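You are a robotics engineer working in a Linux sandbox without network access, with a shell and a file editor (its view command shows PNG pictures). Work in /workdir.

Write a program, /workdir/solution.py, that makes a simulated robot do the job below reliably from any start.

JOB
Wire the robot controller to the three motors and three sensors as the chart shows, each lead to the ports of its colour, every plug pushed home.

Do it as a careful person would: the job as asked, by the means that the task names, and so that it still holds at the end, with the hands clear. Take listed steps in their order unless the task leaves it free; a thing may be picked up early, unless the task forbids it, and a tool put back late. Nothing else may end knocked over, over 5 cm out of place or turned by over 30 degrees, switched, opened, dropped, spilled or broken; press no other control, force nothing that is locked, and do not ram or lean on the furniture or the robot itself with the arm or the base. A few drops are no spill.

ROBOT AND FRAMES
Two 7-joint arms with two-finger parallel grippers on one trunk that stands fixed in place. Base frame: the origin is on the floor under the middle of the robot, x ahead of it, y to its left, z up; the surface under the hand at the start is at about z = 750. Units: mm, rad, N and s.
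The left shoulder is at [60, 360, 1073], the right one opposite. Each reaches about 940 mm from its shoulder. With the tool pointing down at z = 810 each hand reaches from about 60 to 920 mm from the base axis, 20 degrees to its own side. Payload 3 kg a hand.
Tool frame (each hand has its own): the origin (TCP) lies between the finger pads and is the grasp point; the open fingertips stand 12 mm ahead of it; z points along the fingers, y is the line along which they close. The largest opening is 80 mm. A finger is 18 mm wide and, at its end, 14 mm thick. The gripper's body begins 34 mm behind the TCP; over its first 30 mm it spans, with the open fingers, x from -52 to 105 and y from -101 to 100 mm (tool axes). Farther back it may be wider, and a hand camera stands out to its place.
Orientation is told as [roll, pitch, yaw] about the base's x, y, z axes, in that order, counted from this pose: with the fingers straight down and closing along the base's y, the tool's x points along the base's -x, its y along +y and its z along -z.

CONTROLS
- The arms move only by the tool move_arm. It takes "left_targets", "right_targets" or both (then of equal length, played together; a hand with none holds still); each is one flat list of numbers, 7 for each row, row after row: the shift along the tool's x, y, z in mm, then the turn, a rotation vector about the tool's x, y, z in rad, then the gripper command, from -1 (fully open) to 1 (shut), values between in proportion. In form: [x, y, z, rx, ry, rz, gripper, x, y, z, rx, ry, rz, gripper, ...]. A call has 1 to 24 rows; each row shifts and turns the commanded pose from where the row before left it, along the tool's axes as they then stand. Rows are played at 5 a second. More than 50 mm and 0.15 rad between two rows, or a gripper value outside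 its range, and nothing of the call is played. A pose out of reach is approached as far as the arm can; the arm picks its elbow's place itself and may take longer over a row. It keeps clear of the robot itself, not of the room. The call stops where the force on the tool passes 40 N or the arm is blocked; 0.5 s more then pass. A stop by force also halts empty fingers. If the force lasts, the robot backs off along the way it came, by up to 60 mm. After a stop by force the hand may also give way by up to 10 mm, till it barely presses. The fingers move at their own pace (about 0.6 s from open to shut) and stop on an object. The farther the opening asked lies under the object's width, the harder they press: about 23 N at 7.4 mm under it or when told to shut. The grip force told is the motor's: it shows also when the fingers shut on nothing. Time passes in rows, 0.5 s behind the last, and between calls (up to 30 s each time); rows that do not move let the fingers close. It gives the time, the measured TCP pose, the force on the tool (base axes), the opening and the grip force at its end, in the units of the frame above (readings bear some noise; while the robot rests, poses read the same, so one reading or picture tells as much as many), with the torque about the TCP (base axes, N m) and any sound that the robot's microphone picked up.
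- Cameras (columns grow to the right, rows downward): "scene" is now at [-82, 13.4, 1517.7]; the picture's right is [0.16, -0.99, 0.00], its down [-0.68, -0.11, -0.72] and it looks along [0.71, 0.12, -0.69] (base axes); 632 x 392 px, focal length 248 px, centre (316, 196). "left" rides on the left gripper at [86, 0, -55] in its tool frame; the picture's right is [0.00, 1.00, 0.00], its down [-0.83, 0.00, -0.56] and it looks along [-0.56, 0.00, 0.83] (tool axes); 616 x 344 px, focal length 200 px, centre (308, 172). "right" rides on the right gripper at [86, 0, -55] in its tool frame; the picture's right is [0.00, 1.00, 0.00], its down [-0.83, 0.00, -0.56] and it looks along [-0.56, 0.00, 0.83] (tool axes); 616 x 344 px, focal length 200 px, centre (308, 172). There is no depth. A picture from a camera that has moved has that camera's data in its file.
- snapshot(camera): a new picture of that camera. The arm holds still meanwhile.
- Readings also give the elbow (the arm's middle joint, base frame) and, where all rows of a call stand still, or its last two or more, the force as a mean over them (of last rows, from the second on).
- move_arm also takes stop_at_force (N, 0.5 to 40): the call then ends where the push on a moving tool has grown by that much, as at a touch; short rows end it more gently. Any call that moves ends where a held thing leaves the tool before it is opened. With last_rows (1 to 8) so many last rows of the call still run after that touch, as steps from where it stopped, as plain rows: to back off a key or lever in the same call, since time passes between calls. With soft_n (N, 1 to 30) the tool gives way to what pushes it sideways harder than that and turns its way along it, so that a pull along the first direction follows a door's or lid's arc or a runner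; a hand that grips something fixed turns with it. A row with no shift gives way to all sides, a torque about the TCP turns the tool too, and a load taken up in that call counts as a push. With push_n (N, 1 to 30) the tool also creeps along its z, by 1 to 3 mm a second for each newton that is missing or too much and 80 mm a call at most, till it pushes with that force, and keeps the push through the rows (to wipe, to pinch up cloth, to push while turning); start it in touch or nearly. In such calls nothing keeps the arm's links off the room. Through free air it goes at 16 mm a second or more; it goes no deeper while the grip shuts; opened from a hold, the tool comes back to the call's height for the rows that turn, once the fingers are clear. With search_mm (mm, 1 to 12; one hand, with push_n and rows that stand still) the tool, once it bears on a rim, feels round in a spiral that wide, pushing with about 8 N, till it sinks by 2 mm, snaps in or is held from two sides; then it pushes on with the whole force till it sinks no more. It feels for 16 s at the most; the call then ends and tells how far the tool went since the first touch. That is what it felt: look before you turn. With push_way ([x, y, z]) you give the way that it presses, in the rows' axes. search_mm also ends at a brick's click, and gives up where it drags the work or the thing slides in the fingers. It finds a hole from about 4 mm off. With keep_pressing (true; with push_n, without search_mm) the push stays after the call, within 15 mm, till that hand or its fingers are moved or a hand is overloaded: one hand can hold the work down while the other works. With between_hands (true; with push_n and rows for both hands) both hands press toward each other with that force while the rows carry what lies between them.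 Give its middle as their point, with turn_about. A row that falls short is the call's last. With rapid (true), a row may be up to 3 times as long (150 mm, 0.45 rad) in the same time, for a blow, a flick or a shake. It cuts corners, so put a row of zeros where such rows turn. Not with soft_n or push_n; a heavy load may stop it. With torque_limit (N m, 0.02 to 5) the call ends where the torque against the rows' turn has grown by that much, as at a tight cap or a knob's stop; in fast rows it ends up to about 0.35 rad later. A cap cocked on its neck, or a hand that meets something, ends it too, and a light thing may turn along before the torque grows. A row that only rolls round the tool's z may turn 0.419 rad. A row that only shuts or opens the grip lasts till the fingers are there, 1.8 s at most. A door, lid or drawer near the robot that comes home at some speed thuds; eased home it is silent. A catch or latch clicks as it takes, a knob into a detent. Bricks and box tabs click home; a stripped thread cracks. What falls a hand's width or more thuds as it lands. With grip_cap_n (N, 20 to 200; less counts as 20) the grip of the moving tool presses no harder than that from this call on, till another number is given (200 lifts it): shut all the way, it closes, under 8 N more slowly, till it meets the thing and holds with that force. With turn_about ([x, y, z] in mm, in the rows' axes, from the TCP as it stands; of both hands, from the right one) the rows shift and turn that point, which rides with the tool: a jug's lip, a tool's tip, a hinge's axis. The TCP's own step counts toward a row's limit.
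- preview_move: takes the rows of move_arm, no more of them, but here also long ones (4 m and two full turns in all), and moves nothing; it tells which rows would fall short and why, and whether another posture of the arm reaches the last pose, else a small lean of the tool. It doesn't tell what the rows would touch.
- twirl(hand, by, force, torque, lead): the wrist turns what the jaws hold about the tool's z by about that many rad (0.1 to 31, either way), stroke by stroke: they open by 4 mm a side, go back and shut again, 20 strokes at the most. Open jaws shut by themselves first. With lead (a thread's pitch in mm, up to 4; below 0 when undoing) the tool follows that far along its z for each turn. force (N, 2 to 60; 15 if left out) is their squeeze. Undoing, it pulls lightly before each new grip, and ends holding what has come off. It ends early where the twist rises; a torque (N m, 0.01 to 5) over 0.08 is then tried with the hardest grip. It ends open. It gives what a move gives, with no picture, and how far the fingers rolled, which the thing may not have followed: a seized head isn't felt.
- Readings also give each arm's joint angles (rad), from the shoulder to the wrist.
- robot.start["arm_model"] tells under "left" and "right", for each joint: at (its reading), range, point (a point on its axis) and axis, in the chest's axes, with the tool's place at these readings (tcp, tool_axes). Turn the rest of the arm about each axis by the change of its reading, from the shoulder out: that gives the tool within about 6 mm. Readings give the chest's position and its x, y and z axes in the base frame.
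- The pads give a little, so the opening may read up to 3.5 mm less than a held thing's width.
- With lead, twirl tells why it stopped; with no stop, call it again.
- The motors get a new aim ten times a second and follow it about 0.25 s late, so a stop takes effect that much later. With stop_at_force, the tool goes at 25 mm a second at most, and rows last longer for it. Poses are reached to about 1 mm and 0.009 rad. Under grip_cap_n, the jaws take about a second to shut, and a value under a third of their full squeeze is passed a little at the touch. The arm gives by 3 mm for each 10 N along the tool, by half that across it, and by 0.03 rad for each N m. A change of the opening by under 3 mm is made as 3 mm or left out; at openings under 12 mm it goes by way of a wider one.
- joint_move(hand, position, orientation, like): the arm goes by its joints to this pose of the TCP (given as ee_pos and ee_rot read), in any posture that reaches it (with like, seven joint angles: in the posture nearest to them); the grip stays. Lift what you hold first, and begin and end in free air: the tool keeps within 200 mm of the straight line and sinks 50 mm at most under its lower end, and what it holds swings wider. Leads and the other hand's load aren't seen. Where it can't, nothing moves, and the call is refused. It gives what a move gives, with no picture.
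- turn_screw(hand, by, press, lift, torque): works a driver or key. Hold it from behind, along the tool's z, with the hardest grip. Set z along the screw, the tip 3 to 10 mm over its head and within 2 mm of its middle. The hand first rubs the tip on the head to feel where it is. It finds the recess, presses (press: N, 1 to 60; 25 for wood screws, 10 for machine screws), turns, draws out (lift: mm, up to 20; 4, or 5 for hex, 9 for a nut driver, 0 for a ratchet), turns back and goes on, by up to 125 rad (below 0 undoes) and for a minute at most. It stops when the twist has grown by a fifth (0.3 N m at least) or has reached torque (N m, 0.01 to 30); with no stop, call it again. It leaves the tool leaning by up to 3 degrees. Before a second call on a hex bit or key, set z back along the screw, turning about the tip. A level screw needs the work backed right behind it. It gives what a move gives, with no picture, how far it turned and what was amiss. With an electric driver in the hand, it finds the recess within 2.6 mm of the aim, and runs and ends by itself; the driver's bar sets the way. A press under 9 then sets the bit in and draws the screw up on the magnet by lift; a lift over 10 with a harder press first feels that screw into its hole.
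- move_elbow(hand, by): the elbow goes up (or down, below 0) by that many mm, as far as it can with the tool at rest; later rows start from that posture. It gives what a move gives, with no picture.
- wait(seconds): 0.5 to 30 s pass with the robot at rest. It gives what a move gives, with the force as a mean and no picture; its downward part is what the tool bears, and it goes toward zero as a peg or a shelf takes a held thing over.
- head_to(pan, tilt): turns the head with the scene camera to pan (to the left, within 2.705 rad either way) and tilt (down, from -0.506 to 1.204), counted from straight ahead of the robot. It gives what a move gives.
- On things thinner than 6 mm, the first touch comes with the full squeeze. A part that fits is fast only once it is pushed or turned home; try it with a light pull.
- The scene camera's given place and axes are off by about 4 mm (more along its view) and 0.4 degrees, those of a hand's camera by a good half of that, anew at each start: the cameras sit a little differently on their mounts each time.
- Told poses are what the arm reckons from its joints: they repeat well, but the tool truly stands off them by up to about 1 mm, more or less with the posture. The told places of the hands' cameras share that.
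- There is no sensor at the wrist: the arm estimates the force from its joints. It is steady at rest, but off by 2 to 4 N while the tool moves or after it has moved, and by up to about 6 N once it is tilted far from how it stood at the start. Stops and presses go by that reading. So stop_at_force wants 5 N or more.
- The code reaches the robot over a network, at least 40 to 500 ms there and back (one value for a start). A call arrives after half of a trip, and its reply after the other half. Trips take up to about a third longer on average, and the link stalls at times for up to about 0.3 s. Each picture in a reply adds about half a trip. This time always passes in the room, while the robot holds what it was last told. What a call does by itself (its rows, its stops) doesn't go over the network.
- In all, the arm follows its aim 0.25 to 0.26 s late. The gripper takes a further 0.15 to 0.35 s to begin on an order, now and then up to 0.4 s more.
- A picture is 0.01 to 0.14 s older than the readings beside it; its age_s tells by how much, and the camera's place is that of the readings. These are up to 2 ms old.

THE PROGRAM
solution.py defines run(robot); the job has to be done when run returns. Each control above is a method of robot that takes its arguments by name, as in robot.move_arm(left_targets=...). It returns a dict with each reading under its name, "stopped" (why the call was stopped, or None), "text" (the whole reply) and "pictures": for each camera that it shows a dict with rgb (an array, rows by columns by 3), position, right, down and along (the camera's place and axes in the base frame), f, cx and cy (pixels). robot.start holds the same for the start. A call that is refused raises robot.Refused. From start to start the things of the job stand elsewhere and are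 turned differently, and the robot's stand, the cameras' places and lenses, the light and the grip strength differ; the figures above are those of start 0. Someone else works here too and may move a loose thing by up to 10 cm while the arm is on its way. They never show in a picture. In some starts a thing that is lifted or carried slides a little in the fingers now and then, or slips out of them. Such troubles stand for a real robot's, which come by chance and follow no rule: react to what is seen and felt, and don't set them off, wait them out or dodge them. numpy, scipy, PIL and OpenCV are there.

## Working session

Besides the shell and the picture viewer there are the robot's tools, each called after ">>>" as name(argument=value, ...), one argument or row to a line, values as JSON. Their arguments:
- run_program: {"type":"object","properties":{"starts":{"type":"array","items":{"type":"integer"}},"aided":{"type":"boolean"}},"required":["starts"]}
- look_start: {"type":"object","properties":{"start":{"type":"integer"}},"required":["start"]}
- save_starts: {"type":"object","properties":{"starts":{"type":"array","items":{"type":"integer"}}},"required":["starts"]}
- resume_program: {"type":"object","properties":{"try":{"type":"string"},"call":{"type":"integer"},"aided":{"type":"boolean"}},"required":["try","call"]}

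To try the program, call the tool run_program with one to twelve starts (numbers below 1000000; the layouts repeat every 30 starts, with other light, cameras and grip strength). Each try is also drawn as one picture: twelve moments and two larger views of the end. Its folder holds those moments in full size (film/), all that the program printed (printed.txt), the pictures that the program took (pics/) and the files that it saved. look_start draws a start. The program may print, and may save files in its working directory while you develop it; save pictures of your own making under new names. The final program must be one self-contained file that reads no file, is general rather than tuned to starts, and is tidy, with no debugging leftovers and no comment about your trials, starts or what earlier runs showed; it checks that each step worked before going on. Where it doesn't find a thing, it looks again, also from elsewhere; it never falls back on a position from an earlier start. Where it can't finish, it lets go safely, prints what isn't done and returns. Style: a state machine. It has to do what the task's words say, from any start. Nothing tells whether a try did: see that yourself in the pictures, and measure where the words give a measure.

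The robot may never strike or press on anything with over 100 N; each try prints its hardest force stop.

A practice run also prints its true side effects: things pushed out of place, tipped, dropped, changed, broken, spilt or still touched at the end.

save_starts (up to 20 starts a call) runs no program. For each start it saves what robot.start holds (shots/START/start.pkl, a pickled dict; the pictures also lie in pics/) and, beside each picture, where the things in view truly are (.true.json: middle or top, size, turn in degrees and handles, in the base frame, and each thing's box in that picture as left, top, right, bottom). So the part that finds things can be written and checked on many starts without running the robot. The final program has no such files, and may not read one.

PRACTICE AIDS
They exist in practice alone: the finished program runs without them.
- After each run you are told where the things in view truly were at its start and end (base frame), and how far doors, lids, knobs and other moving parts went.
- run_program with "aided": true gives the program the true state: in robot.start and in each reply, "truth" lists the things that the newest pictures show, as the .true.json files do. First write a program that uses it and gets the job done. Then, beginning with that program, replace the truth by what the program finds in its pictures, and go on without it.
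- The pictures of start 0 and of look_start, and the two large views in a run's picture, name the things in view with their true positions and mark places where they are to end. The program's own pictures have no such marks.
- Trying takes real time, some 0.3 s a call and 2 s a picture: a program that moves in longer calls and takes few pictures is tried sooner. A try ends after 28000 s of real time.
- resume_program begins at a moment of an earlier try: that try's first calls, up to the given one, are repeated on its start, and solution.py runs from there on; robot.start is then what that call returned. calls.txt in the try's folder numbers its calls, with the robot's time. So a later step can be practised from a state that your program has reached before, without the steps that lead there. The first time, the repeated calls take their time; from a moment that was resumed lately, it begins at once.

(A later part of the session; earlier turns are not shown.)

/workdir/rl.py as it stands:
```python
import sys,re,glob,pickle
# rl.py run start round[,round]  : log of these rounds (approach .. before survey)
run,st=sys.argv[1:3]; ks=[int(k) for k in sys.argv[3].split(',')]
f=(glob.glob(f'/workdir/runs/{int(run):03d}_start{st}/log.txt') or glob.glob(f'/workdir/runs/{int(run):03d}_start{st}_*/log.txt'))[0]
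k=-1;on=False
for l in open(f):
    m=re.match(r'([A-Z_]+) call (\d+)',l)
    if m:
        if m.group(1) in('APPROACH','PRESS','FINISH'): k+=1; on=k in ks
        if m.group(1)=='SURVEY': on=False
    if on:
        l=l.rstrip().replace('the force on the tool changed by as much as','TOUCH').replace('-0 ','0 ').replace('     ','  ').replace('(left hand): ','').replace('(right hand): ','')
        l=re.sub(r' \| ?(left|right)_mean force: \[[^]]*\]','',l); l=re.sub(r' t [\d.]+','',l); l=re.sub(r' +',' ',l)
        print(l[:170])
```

>>> run_program(
  starts=[74,79,70,52,43,54,50,51,53,56,57,59],
  aided=true,
)

```text
start 74: the program ran to its end; ended at 1133 s after 588 calls; force stops 0; side effects: none; picture: runs/026_start74/film.png
truly, at the start (base frame, mm): red motor lead middle [572.0, 347.0, 753.0]; red motor plug middle [685.0, 406.0, 757.0], turned -71.0 degrees; red motor plug middle [696.0, 366.0, 757.0], turned -73.0 degrees; yellow motor lead middle [610.0, 304.0, 756.0]; yellow motor plug middle [726.0, 266.0, 757.0], turned -120.0 degrees; yellow motor plug middle [713.0, 224.0, 757.0], turned -119.0 degrees; blue motor lead middle [638.0, 27.0, 756.0]; blue motor plug middle [717.0, 129.0, 757.0], turned -49.0 degrees; blue motor plug middle [749.0, 89.0, 758.0], turned -52.0 degrees; red sensor lead middle [613.0, 76.0, 755.0]; red sensor plug middle [727.0, 23.0, 758.0], turned -124.0 degrees; red sensor plug middle [705.0, -15.0, 757.0], turned -124.0 degrees; yellow sensor lead middle [574.0, -95.0, 753.0]; yellow sensor plug middle [701.0, -104.0, 757.0], turned -104.0 degrees; yellow sensor plug middle [690.0, -147.0, 757.0], turned -104.0 degrees; blue sensor lead middle [620.0, -229.0, 753.0]
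truly, at the end (base frame, mm): red motor lead middle [676.0, 273.0, 777.0]; red motor plug middle [780.0, 396.0, 795.0], turned -90.0 degrees; red motor plug middle [780.0, 140.0, 795.0], turned -90.0 degrees; yellow motor lead middle [669.0, 215.0, 773.0]; yellow motor plug middle [780.0, 321.0, 795.0], turned -90.0 degrees; yellow motor plug middle [780.0, 107.0, 795.0], turned -90.0 degrees; blue motor lead middle [663.0, 158.0, 772.0]; blue motor plug middle [780.0, 245.0, 794.0], turned -89.0 degrees; blue motor plug middle [780.0, 73.0, 795.0], turned -90.0 degrees; red sensor lead middle [673.0, -86.0, 778.0]; red sensor plug middle [780.0, 39.0, 795.0], turned -90.0 degrees; yellow sensor lead middle [662.0, -70.0, 773.0]; yellow sensor plug middle [780.0, 5.0, 795.0], turned -90.0 degrees; yellow sensor plug middle [780.0, -134.0, 795.0], turned -90.0 degrees; blue sensor lead middle [680.0, -137.0, 778.0]; blue sensor plug middle [780.0, -29.0, 794.0], turned -90.0 degrees
0:bsC+ 1:ymD+ 2:bsD+ 3:bmD+ 4:rsD+ 5:rsC+ 6:ysC+ 7:ysD^+ 8:rmC+ 9:MV:bmC^> 10:MV:ymC> 11:rmD+ 12:bmC+ 13:MV:ymC^> 14:ymC+ [rmC1.2 bsC0.8] 15:PRESS:rmC rel [bsC0.2] 16:PRESS:bsC rel [] fin

start 79: the program ran to its end; ended at 1004 s after 450 calls; force stops 0; side effects: none; picture: runs/026_start79/film.png
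truly, at the start (base frame, mm): red motor lead middle [558.0, 254.0, 753.0]; red motor plug middle [676.0, 207.0, 757.0], turned -122.0 degrees; red motor plug middle [652.0, 169.0, 757.0], turned -122.0 degrees; yellow motor lead middle [610.0, 37.0, 753.0]; yellow motor plug middle [717.0, 104.0, 757.0], turned -68.0 degrees; yellow motor plug middle [734.0, 63.0, 757.0], turned -68.0 degrees; blue motor lead middle [582.0, -77.0, 753.0]; blue motor plug middle [696.0, -22.0, 757.0], turned -74.0 degrees; blue motor plug middle [708.0, -64.0, 757.0], turned -74.0 degrees; red sensor lead middle [542.0, -213.0, 754.0]; red sensor plug middle [652.0, -149.0, 757.0], turned -68.0 degrees; red sensor plug middle [665.0, -186.0, 757.0], turned -66.0 degrees; yellow sensor lead middle [491.0, -241.0, 755.0]; yellow sensor plug middle [620.0, -247.0, 758.0], turned -100.0 degrees; yellow sensor plug middle [608.0, -284.0, 757.0], turned -100.0 degrees; blue sensor lead middle [543.0, -449.0, 753.0]
truly, at the end (base frame, mm): red motor lead middle [675.0, 118.0, 777.0]; red motor plug middle [780.0, 245.0, 795.0], turned -90.0 degrees; red motor plug middle [780.0, -9.0, 795.0], turned -90.0 degrees; yellow motor lead middle [669.0, 64.0, 773.0]; yellow motor plug middle [780.0, 170.0, 795.0], turned -90.0 degrees; yellow motor plug middle [780.0, -43.0, 795.0], turned -90.0 degrees; blue motor lead middle [663.0, 8.0, 772.0]; blue motor plug middle [779.0, 95.0, 794.0], turned -89.0 degrees; blue motor plug middle [780.0, -77.0, 795.0], turned -90.0 degrees; red sensor lead middle [673.0, -235.0, 777.0]; red sensor plug middle [780.0, -111.0, 795.0], turned -90.0 degrees; red sensor plug middle [780.0, -359.0, 795.0], turned -90.0 degrees; yellow sensor lead middle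 [661.0, -213.0, 772.0]; yellow sensor plug middle [780.0, -145.0, 795.0], turned -90.0 degrees; blue sensor lead middle [674.0, -306.0, 778.0]; blue sensor plug middle [780.0, -179.0, 795.0], turned -90.0 degrees
0:ysC+ 1:ysD+ 2:ymD+ 3:bmD+ 4:bmC+ 5:rmD+ 6:ymC+ 7:rmC+ 8:rsD~+ 9:rsC+ 10:bsC+ 11:bsD+ [] fin

start 70: the program ran to its end; ended at 2863 s after 1504 calls; force stops 2, the hardest at 40 N; side effects: none; picture: runs/026_start70/film.png
truly, at the start (base frame, mm): red motor lead middle [453.0, 349.0, 753.0]; red motor plug middle [579.0, 370.0, 757.0], turned -91.0 degrees; red motor plug middle [578.0, 326.0, 757.0], turned -91.0 degrees; yellow motor lead middle [551.0, 294.0, 753.0]; yellow motor plug middle [680.0, 287.0, 757.0], turned -113.0 degrees; yellow motor plug middle [663.0, 247.0, 757.0], turned -113.0 degrees; blue motor lead middle [536.0, 181.0, 753.0]; blue motor plug middle [660.0, 203.0, 757.0], turned -90.0 degrees; blue motor plug middle [661.0, 159.0, 757.0], turned -90.0 degrees; red sensor lead middle [579.0, 0.0, 753.0]; red sensor plug middle [680.0, 77.0, 757.0], turned -63.0 degrees; red sensor plug middle [700.0, 37.0, 757.0], turned -63.0 degrees; yellow sensor lead middle [475.0, -153.0, 753.0]; yellow sensor plug middle [597.0, -116.0, 757.0], turned -83.0 degrees; yellow sensor plug middle [603.0, -160.0, 757.0], turned -83.0 degrees; blue sensor lead middle [537.0, -268.0, 753.0]
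truly, at the end (base frame, mm): red motor lead middle [625.0, 269.0, 778.0]; red motor plug middle [730.0, 396.0, 795.0], turned -90.0 degrees; red motor plug middle [730.0, 141.0, 795.0], turned -90.0 degrees; yellow motor lead middle [620.0, 191.0, 776.0]; yellow motor plug middle [729.0, 318.0, 795.0], turned -83.0 degrees; yellow motor plug middle [730.0, 106.0, 795.0], turned -90.0 degrees; blue motor lead middle [614.0, 163.0, 773.0]; blue motor plug middle [730.0, 246.0, 795.0], turned -90.0 degrees; blue motor plug middle [730.0, 73.0, 795.0], turned -90.0 degrees; red sensor lead middle [648.0, -86.0, 780.0]; red sensor plug middle [730.0, 39.0, 794.0], turned -90.0 degrees; red sensor plug middle [730.0, -209.0, 795.0], turned -91.0 degrees; yellow sensor lead middle [631.0, -73.0, 778.0]; yellow sensor plug middle [730.0, 5.0, 794.0], turned 67.0 degrees; yellow sensor plug middle [730.0, -134.0, 795.0], turned -90.0 degrees; blue sensor lead middle [635.0, -118.0, 783.0]
Not done: the blue sensor lead at the sensor is not pushed home.
0:ysC gra car ins put/ 1:ymC+ 2:ymD+ 3:bmD+ 4:rmD+ 5:bsC+ 6:bsD+ 7:bmC+ 8:rmC+ 9:ysC~+ 10:MV:rsC> 11:ysD+ 12:rsC+ 13:MV:rsD^ gra/ 14:MV:rsD^> 15:MV:rsD^> 16:MV:rsD> (pop, pop) 17:PRESS:bsD rel 18:PRESS:bsD rel 19:PRESS:bsD rel 20:PRESS:bsD rel 21:rsD+ 22:ysC~+ 23:bsC gra car ins put/ 24:bsC~ gra/ 25:bsC~ 26:MV:bsC> 27:PRESS:ysC rel 28:bsC^ gra/ 29:bsC^ 30:bsC^ 31:bsC^ 32:MV:bsC^ 33:bsC^ 34:MV:bsC^ gra/ 35:MV:bsC~> 36:MV:bsC> 37:MV:bsC> 38:MV:bsC> 39:MV:bsC> 40:MV:bsC> 41:MV:bsC> 42:MV:bsC> (unwind) 43:MV:bsC> (unwind) 44:MV:bsC> 45:MV:bsC> 46:MV:bsC> 47:MV:bsC> 48:MV:bsC> 49:MV:bsC> 50:bsC+ [rsC1.4 ysC0.7 bsD6.0] 51:PRESS:rsC rel [ysC1.2 bsD6.3] 52:PRESS:ysC rel [bsD6.1] fin

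start 52: the program ran to its end; ended at 1410 s after 692 calls; force stops 0; side effects: none; picture: runs/026_start52/film.png
truly, at the start (base frame, mm): red motor lead middle [583.0, 302.0, 753.0]; red motor plug middle [703.0, 343.0, 757.0], turned -81.0 degrees; red motor plug middle [710.0, 300.0, 757.0], turned -81.0 degrees; yellow motor lead middle [507.0, 224.0, 753.0]; yellow motor plug middle [630.0, 252.0, 757.0], turned -87.0 degrees; yellow motor plug middle [632.0, 208.0, 757.0], turned -87.0 degrees; blue motor lead middle [588.0, 95.0, 753.0]; blue motor plug middle [697.0, 158.0, 757.0], turned -70.0 degrees; blue motor plug middle [713.0, 117.0, 757.0], turned -70.0 degrees; red sensor lead middle [630.0, -39.0, 754.0]; red sensor plug middle [746.0, 11.0, 757.0], turned -74.0 degrees; red sensor plug middle [757.0, -27.0, 757.0], turned -76.0 degrees; yellow sensor lead middle [567.0, -34.0, 756.0]; yellow sensor plug middle [684.0, -81.0, 758.0], turned -117.0 degrees; yellow sensor plug middle [667.0, -113.0, 758.0], turned -118.0 degrees; blue sensor lead middle [534.0, -317.0, 753.0]
truly, at the end (base frame, mm): red motor lead middle [675.0, 269.0, 777.0]; red motor plug middle [780.0, 396.0, 795.0], turned -90.0 degrees; red motor plug middle [780.0, 141.0, 795.0], turned -90.0 degrees; yellow motor lead middle [668.0, 213.0, 774.0]; yellow motor plug middle [780.0, 321.0, 795.0], turned -90.0 degrees; yellow motor plug middle [780.0, 107.0, 795.0], turned -91.0 degrees; blue motor lead middle [664.0, 160.0, 772.0]; blue motor plug middle [780.0, 246.0, 795.0], turned -90.0 degrees; blue motor plug middle [780.0, 73.0, 795.0], turned -90.0 degrees; red sensor lead middle [674.0, -84.0, 772.0]; red sensor plug middle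 [780.0, 39.0, 795.0], turned -89.0 degrees; red sensor plug middle [780.0, -208.0, 794.0], turned -92.0 degrees; yellow sensor lead middle [683.0, -45.0, 776.0]; yellow sensor plug middle [780.0, -134.0, 795.0], turned -90.0 degrees; yellow sensor plug middle [780.0, 6.0, 794.0], turned -91.0 degrees; blue sensor lead middle [734.0, -112.0, 798.0]
0:rsD+ 1:rsC+ 2:bmC+ 3:rmD+ 4:ymC+ 5:bmD+ 6:rmC+ 7:ymD+ 8:bsC+ 9:bsD^+ 10:ysD^ gra car ins put/ 11:ysC^+ 12:ysD+ [bmC0.9] 13:PRESS:bmC rel [bsC0.7] (slip) 14:PRESS:bsC rel [ysC1.2 bsC1.2] 15:PRESS:ysC rel [ysC1.4 bsC1.0] 16:PRESS:ysC rel [ysC1.1 bsC1.1] 17:PRESS:bsC rel [ysC0.8 bsC1.0] fin

start 43: the program ran to its end; ended at 974 s after 466 calls; force stops 0; side effects: none; picture: runs/026_start43/film.png
truly, at the start (base frame, mm): red motor lead middle [470.0, 406.0, 753.0]; red motor plug middle [593.0, 438.0, 757.0], turned -85.0 degrees; red motor plug middle [596.0, 394.0, 757.0], turned -85.0 degrees; yellow motor lead middle [499.0, 219.0, 753.0]; yellow motor plug middle [606.0, 287.0, 757.0], turned -67.0 degrees; yellow motor plug middle [623.0, 247.0, 757.0], turned -67.0 degrees; blue motor lead middle [433.0, 183.0, 755.0]; blue motor plug middle [558.0, 173.0, 758.0], turned -105.0 degrees; blue motor plug middle [549.0, 130.0, 757.0], turned -106.0 degrees; red sensor lead middle [492.0, 100.0, 753.0]; red sensor plug middle [610.0, 57.0, 757.0], turned -121.0 degrees; red sensor plug middle [591.0, 18.0, 757.0], turned -120.0 degrees; yellow sensor lead middle [515.0, -153.0, 754.0]; yellow sensor plug middle [604.0, -68.0, 757.0], turned -63.0 degrees; yellow sensor plug middle [645.0, -115.0, 757.0], turned -66.0 degrees; blue sensor lead middle [431.0, -211.0, 753.0]
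truly, at the end (base frame, mm): red motor lead middle [575.0, 318.0, 778.0]; red motor plug middle [680.0, 446.0, 795.0], turned -90.0 degrees; red motor plug middle [680.0, 191.0, 795.0], turned -90.0 degrees; yellow motor lead middle [569.0, 264.0, 774.0]; yellow motor plug middle [680.0, 371.0, 795.0], turned -90.0 degrees; yellow motor plug middle [680.0, 157.0, 795.0], turned -91.0 degrees; blue motor lead middle [564.0, 213.0, 774.0]; blue motor plug middle [680.0, 295.0, 795.0], turned -90.0 degrees; blue motor plug middle [680.0, 123.0, 795.0], turned -90.0 degrees; red sensor lead middle [573.0, -34.0, 776.0]; red sensor plug middle [680.0, 89.0, 795.0], turned -90.0 degrees; red sensor plug middle [680.0, -159.0, 795.0], turned -90.0 degrees; yellow sensor lead middle [560.0, -16.0, 773.0]; yellow sensor plug middle [680.0, 55.0, 795.0], turned -90.0 degrees; yellow sensor plug middle [680.0, -84.0, 795.0], turned -90.0 degrees; blue sensor lead middle [575.0, -106.0, 778.0]
0:rsC+ 1:ysC+ 2:ysD+ 3:ymD+ 4:bsC+ 5:bsD+ 6:bmD+ 7:ymC+ 8:rmC+ 9:rmD+ 10:rsD^+ 11:bmC+ [] fin

start 54: the program ran to its end; ended at 1523 s after 838 calls; force stops 0; side effects: none; picture: runs/026_start54/film.png
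truly, at the start (base frame, mm): red motor lead middle [466.0, 296.0, 753.0]; red motor plug middle [581.0, 350.0, 757.0], turned -75.0 degrees; red motor plug middle [592.0, 308.0, 757.0], turned -75.0 degrees; yellow motor lead middle [505.0, 208.0, 753.0]; yellow motor plug middle [628.0, 243.0, 757.0], turned -78.0 degrees; yellow motor plug middle [630.0, 208.0, 757.0], turned -79.0 degrees; blue motor lead middle [526.0, 129.0, 753.0]; blue motor plug middle [652.0, 144.0, 757.0], turned -88.0 degrees; blue motor plug middle [649.0, 102.0, 757.0], turned -93.0 degrees; red sensor lead middle [446.0, -126.0, 753.0]; red sensor plug middle [534.0, -33.0, 757.0], turned -53.0 degrees; red sensor plug middle [560.0, -68.0, 757.0], turned -53.0 degrees; yellow sensor lead middle [509.0, -100.0, 759.0]; yellow sensor plug middle [633.0, -74.0, 757.0], turned -90.0 degrees; yellow sensor plug middle [633.0, -118.0, 757.0], turned -90.0 degrees; blue sensor lead middle [498.0, -309.0, 753.0]
truly, at the end (base frame, mm): red motor lead middle [575.0, 213.0, 778.0]; red motor plug middle [680.0, 346.0, 795.0], turned -89.0 degrees; red motor plug middle [680.0, 91.0, 795.0], turned -90.0 degrees; yellow motor lead middle [572.0, 170.0, 776.0]; yellow motor plug middle [680.0, 271.0, 795.0], turned -90.0 degrees; yellow motor plug middle [680.0, 57.0, 795.0], turned -91.0 degrees; blue motor lead middle [564.0, 108.0, 773.0]; blue motor plug middle [680.0, 196.0, 795.0], turned -90.0 degrees; blue motor plug middle [680.0, 23.0, 795.0], turned -90.0 degrees; red sensor lead middle [573.0, -133.0, 775.0]; red sensor plug middle [680.0, -11.0, 795.0], turned -90.0 degrees; red sensor plug middle [680.0, -258.0, 795.0], turned -92.0 degrees; yellow sensor lead middle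 [562.0, -130.0, 774.0]; yellow sensor plug middle [680.0, -45.0, 795.0], turned -90.0 degrees; yellow sensor plug middle [680.0, -184.0, 794.0], turned -90.0 degrees; blue sensor lead middle [575.0, -210.0, 774.0]
Not done: the red sensor lead at the controller is not pushed home.
0:ysD gra (slip) car put/ 1:bmC+ 2:rmC+ 3:rmD+ 4:bsC+ 5:bsD+ 6:ymC~+ 7:bmD+ 8:MV:ymD> 9:ysD+ 10:rsD+ 11:rsC+ 12:ymD^+ 13:ysC^ gra/ 14:ysC^ gra (pop)/ 15:MV:bsC^> 16:MV:ysC> 17:bsC+ 18:ysC^+ [rsC0.9 ysD1.2] 19:PRESS:rsC rel [rsC0.5 ysD0.5] 20:PRESS:rsC rel [rsC0.0 ysD0.8] 21:PRESS:rsC rel [rsC0.2 ysD0.4] 22:PRESS:rsC rel [rsC-0.0 ysD0.9] 23:PRESS:ysD rel [rsC0.1] fin

start 50: the program ran to its end; ended at 3421 s after 1670 calls; force stops 0; side effects: none; picture: runs/026_start50/film.png
truly, at the start (base frame, mm): red motor lead middle [520.0, 279.0, 754.0]; red motor plug middle [623.0, 357.0, 757.0], turned -62.0 degrees; red motor plug middle [638.0, 315.0, 757.0], turned -63.0 degrees; yellow motor lead middle [534.0, 207.0, 754.0]; yellow motor plug middle [659.0, 225.0, 757.0], turned -89.0 degrees; yellow motor plug middle [658.0, 182.0, 757.0], turned -93.0 degrees; blue motor lead middle [619.0, 145.0, 753.0]; blue motor plug middle [746.0, 139.0, 757.0], turned -103.0 degrees; blue motor plug middle [736.0, 96.0, 757.0], turned -103.0 degrees; red sensor lead middle [559.0, 50.0, 753.0]; red sensor plug middle [674.0, -6.0, 757.0], turned -126.0 degrees; red sensor plug middle [648.0, -42.0, 757.0], turned -126.0 degrees; yellow sensor lead middle [512.0, -63.0, 753.0]; yellow sensor plug middle [636.0, -95.0, 757.0], turned -114.0 degrees; yellow sensor plug middle [617.0, -135.0, 757.0], turned -114.0 degrees; blue sensor lead middle [515.0, -179.0, 753.0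]
truly, at the end (base frame, mm): red motor lead middle [702.0, 254.0, 768.0]; red motor plug middle [670.0, 394.0, 763.0], turned -168.0 degrees; red motor plug middle [779.0, 142.0, 795.0], turned -95.0 degrees; yellow motor lead middle [648.0, 150.0, 764.0]; yellow motor plug middle [714.0, 276.0, 764.0], turned -30.0 degrees; yellow motor plug middle [779.0, 106.0, 794.0], turned -89.0 degrees; blue motor lead middle [648.0, 105.0, 767.0]; blue motor plug middle [743.0, 160.0, 757.0], turned -127.0 degrees; blue motor plug middle [780.0, 72.0, 795.0], turned -90.0 degrees; red sensor lead middle [674.0, -84.0, 776.0]; red sensor plug middle [781.0, 39.0, 795.0], turned -90.0 degrees; red sensor plug middle [780.0, -209.0, 795.0], turned -90.0 degrees; yellow sensor lead middle [660.0, -65.0, 773.0]; yellow sensor plug middle [780.0, 5.0, 795.0], turned -90.0 degrees; yellow sensor plug middle [780.0, -134.0, 795.0], turned -90.0 degrees; blue sensor lead middle [674.0, -155.0, 778.0]
Not done: the red motor lead at the motor is not pushed home.
Not done: the yellow motor lead at the motor is not pushed home.
Not done: the blue motor lead at the motor is not pushed home.
0:ymD+ 1:MV:rmD> 2:MV:rmD> 3:bmD+ 4:bmC+ 5:ymC+ 6:rsC+ 7:ysC+ 8:ysD+ (unwind) 9:rsD+ 10:bsC+ 11:bsD+ (unwind) 12:rmD+ 13:MV:rmC^ gra/ 14:MV:rmC^ gra (pop)/ 15:MV:ymD gra (thud) mov/ 16:MV:ymD> 17:MV:rmC^> 18:rmC+ 19:MV:ymD^ gra/ 20:MV:ymD> 21:MV:ymD^ gra/ 22:MV:ymD^> 23:MV:ymD^ gra/ 24:MV:ymD^ gra/ 25:ymD^ gra (pop)/ 26:MV:ymD> 27:MV:ymD^ gra/ 28:bmD+ 29:MV:ymD> 30:ymD^ gra (pop)/ 31:MV:ymD~> 32:MV:ymD> 33:MV:ymD> 34:MV:ymD> 35:ymD~ gra/ 36:MV:ymD~> 37:MV:ymD gra mov (pop)/ 38:MV:rmD> 39:MV:rmD> 40:rmD gra/ 41:rmD~ gra/ 42:rmD~ gra/ 43:MV:rmD> 44:rmD~> 45:MV:rmD> 46:rmD~> 47:MV:rmD> 48:rmD~ gra/ 49:MV:rmD>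 50:MV:rmD> 51:rmD~> 52:MV:rmD> 53:rmD~ gra/ 54:MV:rmD> 55:MV:rmD> 56:MV:rmD> 57:MV:rmD~> 58:ymD~> 59:MV:rmD gra/ fin

start 51: the program ran to its end; ended at 1704 s after 914 calls; force stops 0; side effects: none; picture: runs/026_start51/film.png
truly, at the start (base frame, mm): red motor lead middle [594.0, 269.0, 753.0]; red motor plug middle [721.0, 271.0, 757.0], turned -99.0 degrees; red motor plug middle [714.0, 228.0, 757.0], turned -99.0 degrees; yellow motor lead middle [590.0, 162.0, 753.0]; yellow motor plug middle [716.0, 176.0, 757.0], turned -94.0 degrees; yellow motor plug middle [713.0, 132.0, 757.0], turned -94.0 degrees; blue motor lead middle [595.0, 7.0, 753.0]; blue motor plug middle [721.0, -1.0, 757.0], turned -104.0 degrees; blue motor plug middle [711.0, -44.0, 757.0], turned -104.0 degrees; red sensor lead middle [560.0, -208.0, 753.0]; red sensor plug middle [659.0, -128.0, 757.0], turned -61.0 degrees; red sensor plug middle [681.0, -166.0, 757.0], turned -61.0 degrees; yellow sensor lead middle [604.0, -317.0, 755.0]; yellow sensor plug middle [724.0, -276.0, 757.0], turned -82.0 degrees; yellow sensor plug middle [730.0, -320.0, 757.0], turned -82.0 degrees; blue sensor lead middle [513.0, -423.0, 753.0]
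truly, at the end (base frame, mm): red motor lead middle [675.0, 119.0, 776.0]; red motor plug middle [780.0, 245.0, 795.0], turned -90.0 degrees; red motor plug middle [780.0, -9.0, 795.0], turned -90.0 degrees; yellow motor lead middle [668.0, 64.0, 774.0]; yellow motor plug middle [780.0, 170.0, 795.0], turned -90.0 degrees; yellow motor plug middle [780.0, -43.0, 795.0], turned -90.0 degrees; blue motor lead middle [663.0, 10.0, 771.0]; blue motor plug middle [780.0, 95.0, 794.0], turned -90.0 degrees; blue motor plug middle [780.0, -77.0, 795.0], turned -90.0 degrees; red sensor lead middle [674.0, -236.0, 778.0]; red sensor plug middle [780.0, -112.0, 795.0], turned -89.0 degrees; red sensor plug middle [780.0, -359.0, 795.0], turned -90.0 degrees; yellow sensor lead middle [660.0, -212.0, 772.0]; yellow sensor plug middle [780.0, -145.0, 795.0], turned -90.0 degrees; blue sensor lead middle [674.0, -307.0, 778.0]; blue sensor plug middle [780.0, -179.0, 794.0], turned -90.0 degrees
0:bmC gra (slip) car put/ 1:bmD+ 2:rsD+ 3:rsC+ 4:ysC+ 5:rmC gra (slip) car put/ 6:rmD+ 7:ysD^+ 8:bsD+ (unwind) 9:bsC+ 10:bmC~+ 11:rmC^ gra/ 12:rmC^ (pop) gra/ 13:MV:rmC~> 14:MV:bmD> 15:bmD+ 16:ymC~+ 17:ymD+ 18:rmC~+ [bmC0.7 rsD0.8] 19:PRESS:bmC rel [bmD0.9 ymC0.8 bsC1.0 rsD0.8] 20:PRESS:bmD rel [ymC0.5 bsC0.2 rsD0.9] 21:PRESS:ymC rel [ymC0.8 bmC0.7 bsC0.1 rsD0.9] 22:PRESS:bsC rel [ymC1.0 bmC0.7 rsD0.5] 23:PRESS:ymC rel [bmC1.0 rsD0.7] 24:PRESS:bmC rel [bmC0.8 rsD0.6] 25:PRESS:rsD rel [bmD0.8 bmC0.9] fin

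start 53: the program ran to its end; ended at 908 s after 460 calls; force stops 0; side effects: none; picture: runs/026_start53/film.png
truly, at the start (base frame, mm): red motor lead middle [568.0, 338.0, 753.0]; red motor plug middle [693.0, 313.0, 757.0], turned -111.0 degrees; red motor plug middle [677.0, 272.0, 757.0], turned -111.0 degrees; yellow motor lead middle [630.0, 119.0, 753.0]; yellow motor plug middle [747.0, 142.0, 757.0], turned -76.0 degrees; yellow motor plug middle [758.0, 99.0, 757.0], turned -76.0 degrees; blue motor lead middle [576.0, 21.0, 753.0]; blue motor plug middle [688.0, 80.0, 757.0], turned -72.0 degrees; blue motor plug middle [702.0, 38.0, 757.0], turned -72.0 degrees; red sensor lead middle [614.0, -60.0, 753.0]; red sensor plug middle [739.0, -32.0, 757.0], turned -87.0 degrees; red sensor plug middle [741.0, -76.0, 757.0], turned -87.0 degrees; yellow sensor lead middle [607.0, -152.0, 753.0]; yellow sensor plug middle [735.0, -149.0, 757.0], turned -98.0 degrees; yellow sensor plug middle [728.0, -192.0, 757.0], turned -98.0 degrees; blue sensor lead middle [488.0, -362.0, 753.0]
truly, at the end (base frame, mm): red motor lead middle [675.0, 168.0, 777.0]; red motor plug middle [780.0, 296.0, 795.0], turned -90.0 degrees; red motor plug middle [780.0, 41.0, 795.0], turned -90.0 degrees; yellow motor lead middle [670.0, 125.0, 774.0]; yellow motor plug middle [780.0, 221.0, 795.0], turned -89.0 degrees; yellow motor plug middle [780.0, 7.0, 795.0], turned -90.0 degrees; blue motor lead middle [663.0, 58.0, 773.0]; blue motor plug middle [780.0, 146.0, 795.0], turned -90.0 degrees; blue motor plug middle [780.0, -27.0, 795.0], turned -90.0 degrees; red sensor lead middle [673.0, -185.0, 777.0]; red sensor plug middle [780.0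, -61.0, 795.0], turned -89.0 degrees; red sensor plug middle [780.0, -309.0, 795.0], turned -90.0 degrees; yellow sensor lead middle [661.0, -161.0, 772.0]; yellow sensor plug middle [780.0, -95.0, 795.0], turned -90.0 degrees; yellow sensor plug middle [780.0, -234.0, 795.0], turned -90.0 degrees; blue sensor lead middle [675.0, -255.0, 777.0]
0:rsD+ 1:ymD+ 2:rsC+ 3:ysC+ 4:ysD+ 5:bsC+ 6:bsD+ 7:bmC+ 8:ymC+ 9:bmD+ 10:rmC+ 11:rmD+ [] fin

start 56: the program ran to its end; ended at 953 s after 477 calls; force stops 0; side effects: none; picture: runs/026_start56/film.png
truly, at the start (base frame, mm): red motor lead middle [454.0, 219.0, 753.0]; red motor plug middle [573.0, 262.0, 757.0], turned -80.0 degrees; red motor plug middle [580.0, 219.0, 757.0], turned -80.0 degrees; yellow motor lead middle [476.0, 82.0, 753.0]; yellow motor plug middle [589.0, 138.0, 757.0], turned -74.0 degrees; yellow motor plug middle [602.0, 96.0, 757.0], turned -74.0 degrees; blue motor lead middle [493.0, -49.0, 753.0]; blue motor plug middle [604.0, 11.0, 757.0], turned -72.0 degrees; blue motor plug middle [618.0, -31.0, 757.0], turned -72.0 degrees; red sensor lead middle [493.0, -166.0, 753.0]; red sensor plug middle [619.0, -144.0, 757.0], turned -90.0 degrees; red sensor plug middle [619.0, -188.0, 757.0], turned -90.0 degrees; yellow sensor lead middle [478.0, -234.0, 754.0]; yellow sensor plug middle [601.0, -265.0, 757.0], turned -112.0 degrees; yellow sensor plug middle [588.0, -298.0, 757.0], turned -111.0 degrees; blue sensor lead middle [518.0, -339.0, 753.0]
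truly, at the end (base frame, mm): red motor lead middle [575.0, 118.0, 777.0]; red motor plug middle [680.0, 246.0, 795.0], turned -90.0 degrees; red motor plug middle [680.0, -9.0, 795.0], turned -90.0 degrees; yellow motor lead middle [568.0, 64.0, 774.0]; yellow motor plug middle [680.0, 171.0, 795.0], turned -90.0 degrees; yellow motor plug middle [680.0, -43.0, 795.0], turned -90.0 degrees; blue motor lead middle [564.0, 10.0, 773.0]; blue motor plug middle [680.0, 96.0, 795.0], turned -90.0 degrees; blue motor plug middle [680.0, -77.0, 795.0], turned -90.0 degrees; red sensor lead middle [574.0, -233.0, 775.0]; red sensor plug middle [680.0, -111.0, 795.0], turned -90.0 degrees; red sensor plug middle [680.0, -359.0, 795.0], turned -91.0 degrees; yellow sensor lead middle [560.0, -215.0, 773.0]; yellow sensor plug middle [680.0, -145.0, 795.0], turned -90.0 degrees; yellow sensor plug middle [680.0, -284.0, 795.0], turned -90.0 degrees; blue sensor lead middle [575.0, -307.0, 777.0]
0:bmC+ 1:ymC+ 2:bmD+ 3:ymD+ 4:rsC+ 5:rmC+ 6:rmD+ (unwind) 7:ysC+ 8:ysD+ 9:rsD+ 10:bsD+ (unwind) 11:MV:bsC> 12:bsC+ [] fin

start 57: the program ran to its end; ended at 925 s after 436 calls; force stops 0; side effects: none; picture: runs/026_start57/film.png
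truly, at the start (base frame, mm): red motor lead middle [413.0, 353.0, 753.0]; red motor plug middle [539.0, 369.0, 757.0], turned -93.0 degrees; red motor plug middle [536.0, 325.0, 757.0], turned -93.0 degrees; yellow motor lead middle [521.0, 277.0, 753.0]; yellow motor plug middle [649.0, 281.0, 757.0], turned -104.0 degrees; yellow motor plug middle [639.0, 239.0, 757.0], turned -104.0 degrees; blue motor lead middle [527.0, 136.0, 753.0]; blue motor plug middle [653.0, 150.0, 757.0], turned -94.0 degrees; blue motor plug middle [651.0, 107.0, 757.0], turned -94.0 degrees; red sensor lead middle [444.0, 65.0, 753.0]; red sensor plug middle [571.0, 69.0, 757.0], turned -98.0 degrees; red sensor plug middle [565.0, 26.0, 757.0], turned -98.0 degrees; yellow sensor lead middle [445.0, -139.0, 753.0]; yellow sensor plug middle [571.0, -120.0, 757.0], turned -91.0 degrees; yellow sensor plug middle [570.0, -164.0, 757.0], turned -91.0 degrees; blue sensor lead middle [503.0, -241.0, 753.0]
truly, at the end (base frame, mm): red motor lead middle [575.0, 269.0, 777.0]; red motor plug middle [680.0, 396.0, 795.0], turned -90.0 degrees; red motor plug middle [680.0, 141.0, 795.0], turned -90.0 degrees; yellow motor lead middle [569.0, 211.0, 775.0]; yellow motor plug middle [680.0, 321.0, 795.0], turned -90.0 degrees; yellow motor plug middle [680.0, 107.0, 795.0], turned -90.0 degrees; blue motor lead middle [564.0, 158.0, 773.0]; blue motor plug middle [680.0, 246.0, 795.0], turned -90.0 degrees; blue motor plug middle [680.0, 73.0, 795.0], turned -91.0 degrees; red sensor lead middle [573.0, -85.0, 779.0]; red sensor plug middle [680.0, 39.0, 795.0], turned -90.0 degrees; red sensor plug middle [680.0, -209.0, 795.0], turned -90.0 degrees; yellow sensor lead middle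 [562.0, -73.0, 773.0]; yellow sensor plug middle [680.0, 5.0, 795.0], turned -90.0 degrees; yellow sensor plug middle [680.0, -134.0, 795.0], turned -90.0 degrees; blue sensor lead middle [579.0, -134.0, 778.0]
0:bsC+ 1:bsD+ 2:ymD+ 3:rmD+ 4:bmC+ 5:ymC+ 6:bmD+ 7:rmC+ 8:ysC~+ (unwind) 9:ysD^+ 10:rsD+ 11:rsC+ [] fin

start 59: the program ran to its end; ended at 1008 s after 490 calls; force stops 1, the hardest at 40 N; side effects: none; picture: runs/026_start59/film.png
truly, at the start (base frame, mm): red motor lead middle [584.0, 385.0, 753.0]; red motor plug middle [685.0, 461.0, 757.0], turned -63.0 degrees; red motor plug middle [705.0, 422.0, 757.0], turned -63.0 degrees; yellow motor lead middle [509.0, 251.0, 754.0]; yellow motor plug middle [633.0, 263.0, 757.0], turned -94.0 degrees; yellow motor plug middle [634.0, 215.0, 757.0], turned -98.0 degrees; blue motor lead middle [599.0, 217.0, 753.0]; blue motor plug middle [732.0, 206.0, 757.0], turned -103.0 degrees; blue motor plug middle [706.0, 163.0, 757.0], turned -100.0 degrees; red sensor lead middle [613.0, 33.0, 753.0]; red sensor plug middle [722.0, 99.0, 757.0], turned -69.0 degrees; red sensor plug middle [738.0, 58.0, 757.0], turned -69.0 degrees; yellow sensor lead middle [595.0, -120.0, 753.0]; yellow sensor plug middle [686.0, -31.0, 757.0], turned -55.0 degrees; yellow sensor plug middle [711.0, -67.0, 757.0], turned -55.0 degrees; blue sensor lead middle [572.0, -287.0, 753.0]
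truly, at the end (base frame, mm): red motor lead middle [675.0, 318.0, 776.0]; red motor plug middle [780.0, 191.0, 795.0], turned -90.0 degrees; yellow motor lead middle [668.0, 265.0, 774.0]; yellow motor plug middle [780.0, 371.0, 795.0], turned -90.0 degrees; yellow motor plug middle [780.0, 157.0, 795.0], turned -91.0 degrees; blue motor lead middle [664.0, 208.0, 773.0]; blue motor plug middle [780.0, 123.0, 795.0], turned -90.0 degrees; red sensor lead middle [672.0, -34.0, 781.0]; red sensor plug middle [780.0, 89.0, 795.0], turned -90.0 degrees; red sensor plug middle [780.0, -159.0, 795.0], turned -90.0 degrees; yellow sensor lead middle [660.0, -16.0, 773.0]; yellow sensor plug middle [780.0, 55.0, 795.0], turned -90.0 degrees; yellow sensor plug middle [780.0, -84.0, 795.0], turned -90.0 degrees; blue sensor lead middle [676.0, -107.0, 773.0]; blue sensor plug middle [780.0, 21.0, 795.0], turned -90.0 degrees; blue sensor plug middle [780.0, -234.0, 795.0], turned -90.0 degrees
0:ysD+ 1:rsD+ 2:rsC+ 3:bsD+ 4:ysC+ 5:bmC+ 6:MV:bsC> 7:ymD+ 8:bsC+ 9:bmD+ 10:ymC+ 11:rmC+ 12:rmD+ [] fin
```

```bash
cd /workdir; python rv.py 26:50:0-3,12-15 26:70:12-17,23,24 -c 4 -z 0.85 -h 210 -d 290
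```

```text
(no output)
```

View /workdir/v/a.png

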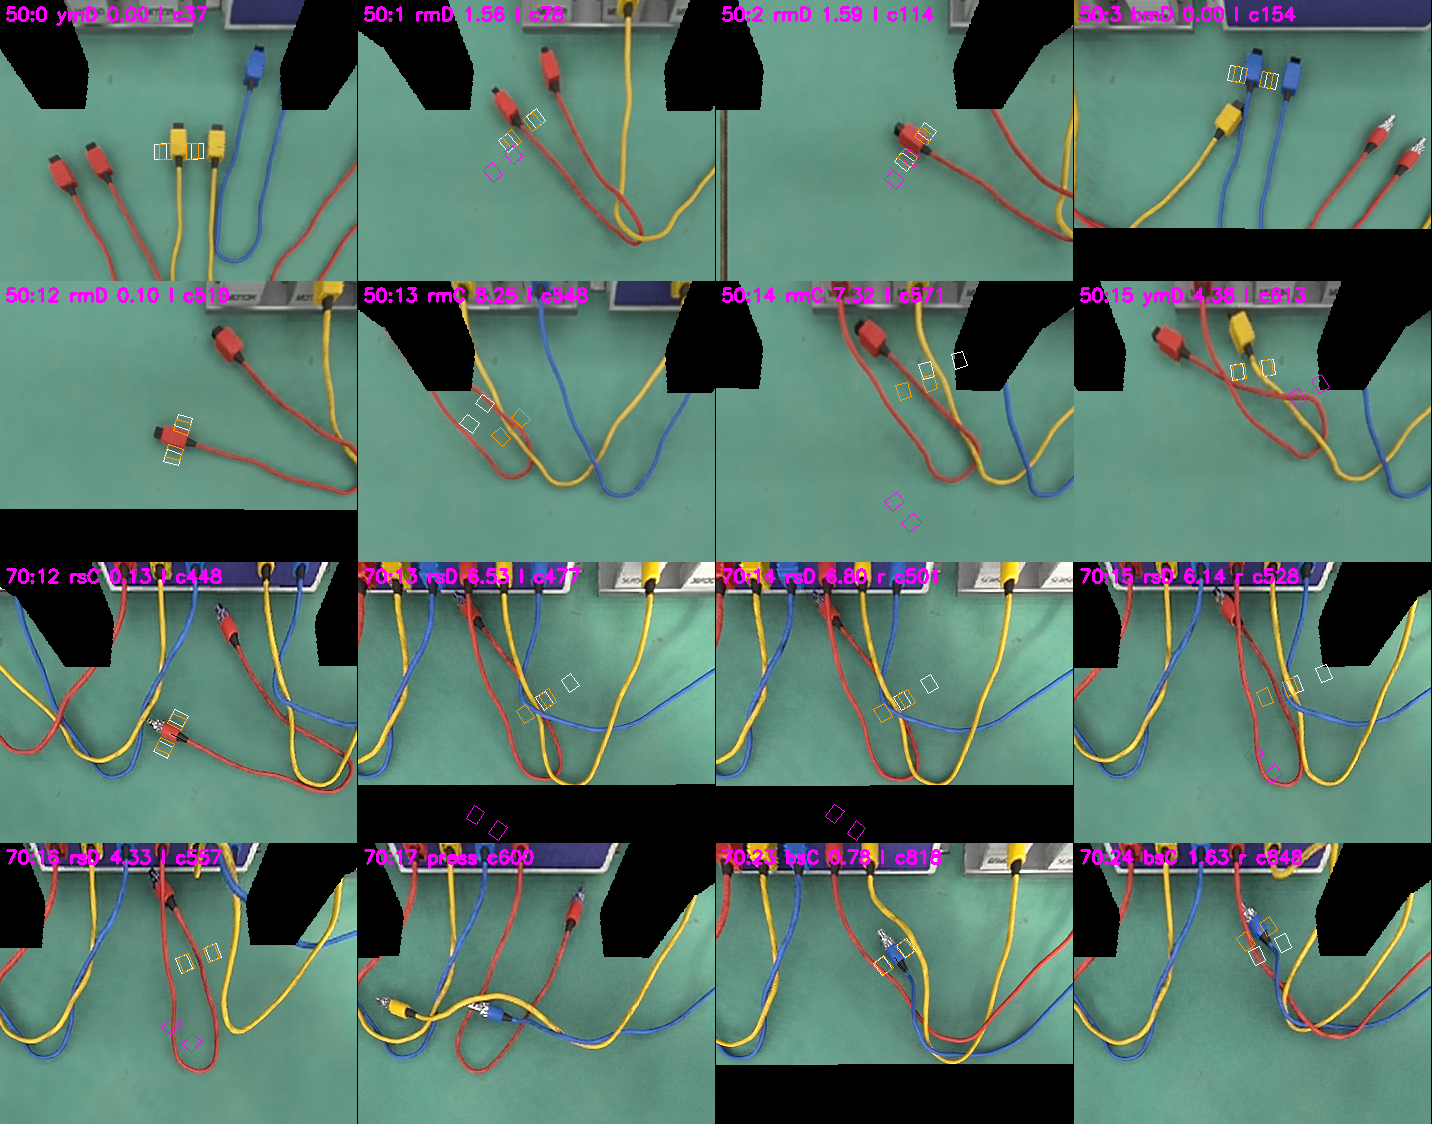

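```bash
cd /workdir; python rl.py 26 54 19 | cut -c1-170 | head -14; python rl.py 26 70 17 | cut -c1-190 | head -14;  python rl.py 26 70 0 | cut -c1-190 | sed -n '9,40p'; grep -h "PASSED\|stopped\|FORCE\|force" runs/026_start59/log.txt runs/026_start70/log.txt | grep -v TOUCH | cut -c1-260 | head
```

```text
PRESS call 659 rsC
 r 10r -> (643.0,-11.8,857.8|r0 p-5 y-0) F [ 2.8 1.4 -0.5] w 22.0 q [ 0.6 0.6 -0.1 0. 0.6]
 pic 237
 r 1r -> (639.2,-11.2,853.5|r0 p-5 y0) F [2.4 2.1 1.7] w 22.0 q [ 0.6 0.6 -0.1 0. 0.5]
 r 6r 8 -> (639.7,-11.3,826.6|r0 p-5 y-0) F [2. 0.9 1.6] w 22.0 q [ 0.6 0.7 -0.1 0. 0.6]
 r 12r 8 -> (639.6,-11.3,802.9|r0 p-5 y-0) F [2.2 1.4 1.3] w 22.0 q [ 0.6 0.7 -0.1 0. 0.6]
 r 2r -> (639.4,-10.7,802.7|r0 p-5 y-0) F [1.4 0.4 1.4] w 9.7 q [ 0.6 0.7 -0.1 0. 0.6]
 r 24r 30 -> (657.4,-10.7,801.6|r0 p-4 y0) F [-24.4 -5.5 4.3] w 10.1 q [ 0.6 0.8 -0.1 0. 0.5]
RELEASE call 666
 r 1r -> (657.2,-10.8,801.9|r0 p-5 y0) F [-7.3 -2.1 0.7] w 10.1 q [ 0.6 0.8 -0.1 0. 0.5]
 r 1r -> (656.7,-10.8,802.6|r0 p-5 y0) F [-1.6 -0.7 -0.8] w 10.1 q [ 0.6 0.8 -0.1 0. 0.5]
 r 2r -> (657.0,-10.5,802.6|r0 p-5 y0) F [-1.1 0.3 0. ] w 15.8 q [ 0.6 0.8 -0.1 0. 0.5]
 r 9r -> (637.9,-10.8,862.4|r0 p-5 y0) F [ 0.4 0.1 -1.2] w 15.8 q [ 0.6 0.6 -0.1 0. 0.5]
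PRESS call 600 bsD
 r 6r -> (692.9,-284.4,858.2|r0 p-5 y-0) F [-1.7 -1.5 -0.7] w 21.8 q [-0. 0.5 0.1 -0.1 0.2]
 pic 209
 r 1r -> (692.8,-284.2,853.1|r0 p-5 y-0) F [-1.5 -0.8 -0.8] w 21.8 q [-0. 0.5 0.1 -0.1 0.2]
 r 6r 8 -> (693.7,-284.4,824.9|r0 p-5 y-0) F [ 0.5 -0.5 -2.4] w 21.8 q [-0. 0.6 0.1 -0.2 0.2]
 r 12r 8 -> (693.0,-285.1,803.1|r0 p-5 y-0) F [-0.6 -0.7 -1.4] w 21.8 q [-0. 0.6 0.1 -0.2 0.2]
 r 2r -> (693.2,-285.4,803.2|r0 p-5 y-0) F [-0.5 0. -1.3] w 9.3 q [-0. 0.6 0.1 -0.2 0.2]
 r 24r 30 -> (703.0,-284.2,799.6|r0 p-4 y-0) F [-5.1 0.7 1.6] w 9.6 q [-0. 0.7 0.1 -0.2 0.2] stopped in row 21 TOUCH
RELEASE call 607
 r 1r -> (703.0,-284.1,799.4|r0 p-4 y0) F [-2. 1. 1.] w 9.6 q [-0. 0.7 0.1 -0.2 0.2]
 r 2r -> (703.0,-284.3,798.3|r0 p-4 y0) F [-0.2 1.1 -0.6] w 15.7 q [-0. 0.7 0.1 -0.2 0.2]
 r 9r -> (682.6,-284.0,857.2|r0 p-4 y-0) F [ 0.1 -0.8 -1.8] w 15.7 q [-0. 0.5 0.1 -0.2 0.2]
 r 2r -> (595.4,-117.6,764.6|r0 p-18 y7) F [-0.4 -1.1 -0.9] w 13.8 q [ 0.6 0.6 -0.2 -0.2 0.5]
CARRY call 43
 r 20r 14 -> (698.5,4.8,802.6|r0 p-18 y0) F [-0.9 1.2 -1.5] w 13.4 q [ 0.7 0.8 -0.2 -0.1 0.7]
INSERT call 44
 pic 18
 fit yellow sensor (699.7,4.5,790.5|r0 p-12 y0) score 0.65 moved [-2. 0. -5.1]
 sight nose [-19.9 -0. 0.7] deg [ -0.2 -11.8 0.1] port [744.4 4.7 794.8] held (1.0,-0.0,-12.2|r0 p-12 y0)
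PUT_BACK call 45
 r 11r 14 -> (594.5,-115.8,830.0|r0 p-18 y7) F [ 0. -0.1 0.1] w 13.4 q [ 0.6 0.5 -0.2 -0.2 0.5]
 r 22r 8 -> (594.8,-115.8,779.2|r0 p-18 y7) F [ 0.1 -0.5 1. ] w 13.4 q [ 0.6 0.6 -0.2 -0.2 0.5] stopped in row 21 TOUCH
LET_GO call 47
 r 2r -> (594.8,-115.9,779.2|r0 p-18 y7) F [-0.2 -0.4 -0.2] w 23.4 q [ 0.6 0.6 -0.2 -0.2 0.5]
 r 26r 6 -> (624.7,-115.7,879.2|r0 p-18 y7) F [-0.3 -1.5 -1.2] w 23.4 q [ 0.5 0.4 -0.1 -0.1 0.4]
     r 23r 20 -> (777.2,-84.1,801.7|r-0 p-19 y-0) F [-2.2  0.3 -1. ] w 13.9 t 99.0 q [ 0.6  0.9 -0.2  0.1  0.4] heard: snap stopped in row 19 (right hand): the force on the tool changed by as much as 
     r 24r 20 -> (777.2,-159.1,804.1|r-0 p-17 y-0) F [-2.7 -1.1 -2. ] w 13.9 t 193.7 q [ 0.5  0.9 -0.3  0.2  0.2] heard: snap stopped in row 22 (right hand): the force on the tool changed by as much as 
     l 24r 20 -> (779.1,90.7,802.3|r-0 p-18 y0) F [-3.6 -0.9 -0.7] w 13.9 t 275.2 q [ 0.3  0.9  0.1 -0.3  0.6] heard: snap stopped in row 23 (left hand): the force on the tool changed by as much as  
     r 24r 20 -> (777.6,-234.0,801.9|r0 p-19 y-0) F [-2.2 -1.7 -0.2] w 13.9 t 354.7 q [ 0.5  0.9 -0.3  0.5 -0.1] heard: snap stopped in row 21 (right hand): the force on the tool changed by as much as 
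     l 23r 20 -> (771.6,56.3,803.8|r-0 p-18 y0) F [-0.6  2.  -0.3] w 13.9 t 434.4 q [ 0.3  0.9  0.1 -0.4  0.7] heard: snap stopped in row 23 (left hand): the force on the tool changed by as much as  
     l 24r 20 -> (776.8,124.2,803.0|r0 p-18 y0) F [-2.9  0.6 -0.6] w 17.4 t 517.0 q [ 0.3  0.9  0.  -0.3  0.5] heard: snap stopped in row 21 (left hand): the force on the tool changed by as much as  
     l 24r 20 -> (775.3,372.8,802.9|r0 p-19 y0) F [-2.9  1.8  0. ] w 17.1 t 665.4 q [-0.1  0.8  0.1 -0.1  0.1] heard: snap stopped in row 20 (left hand): the force on the tool changed by as much as  
     l 24r 20 -> (778.0,22.3,802.7|r0 p-18 y-0) F [-1.2 -0.9 -0.7] w 13.9 t 729.5 q [ 0.3  1.   0.2 -0.5  0.8] heard: snap stopped in row 23 (left hand): the force on the tool changed by as much as  
     l 24r 20 -> (770.5,297.8,803.4|r-1 p-25 y0) F [-3.3  0.2 -2.2] w 17.4 t 798.5 q [-0.1  0.8  0.1 -0.5  0.5] heard: snap stopped in row 22 (left hand): the force on the tool changed by as much as  
     l 24r 20 -> (775.9,158.6,801.1|r-0 p-26 y0) F [-2.8  0.1  0.8] w 17.4 t 861.5 q [ 0.3  0.8 -0.1 -0.4  0.6] heard: snap stopped in row 22 (left hand): the force on the tool changed by as much as  
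```

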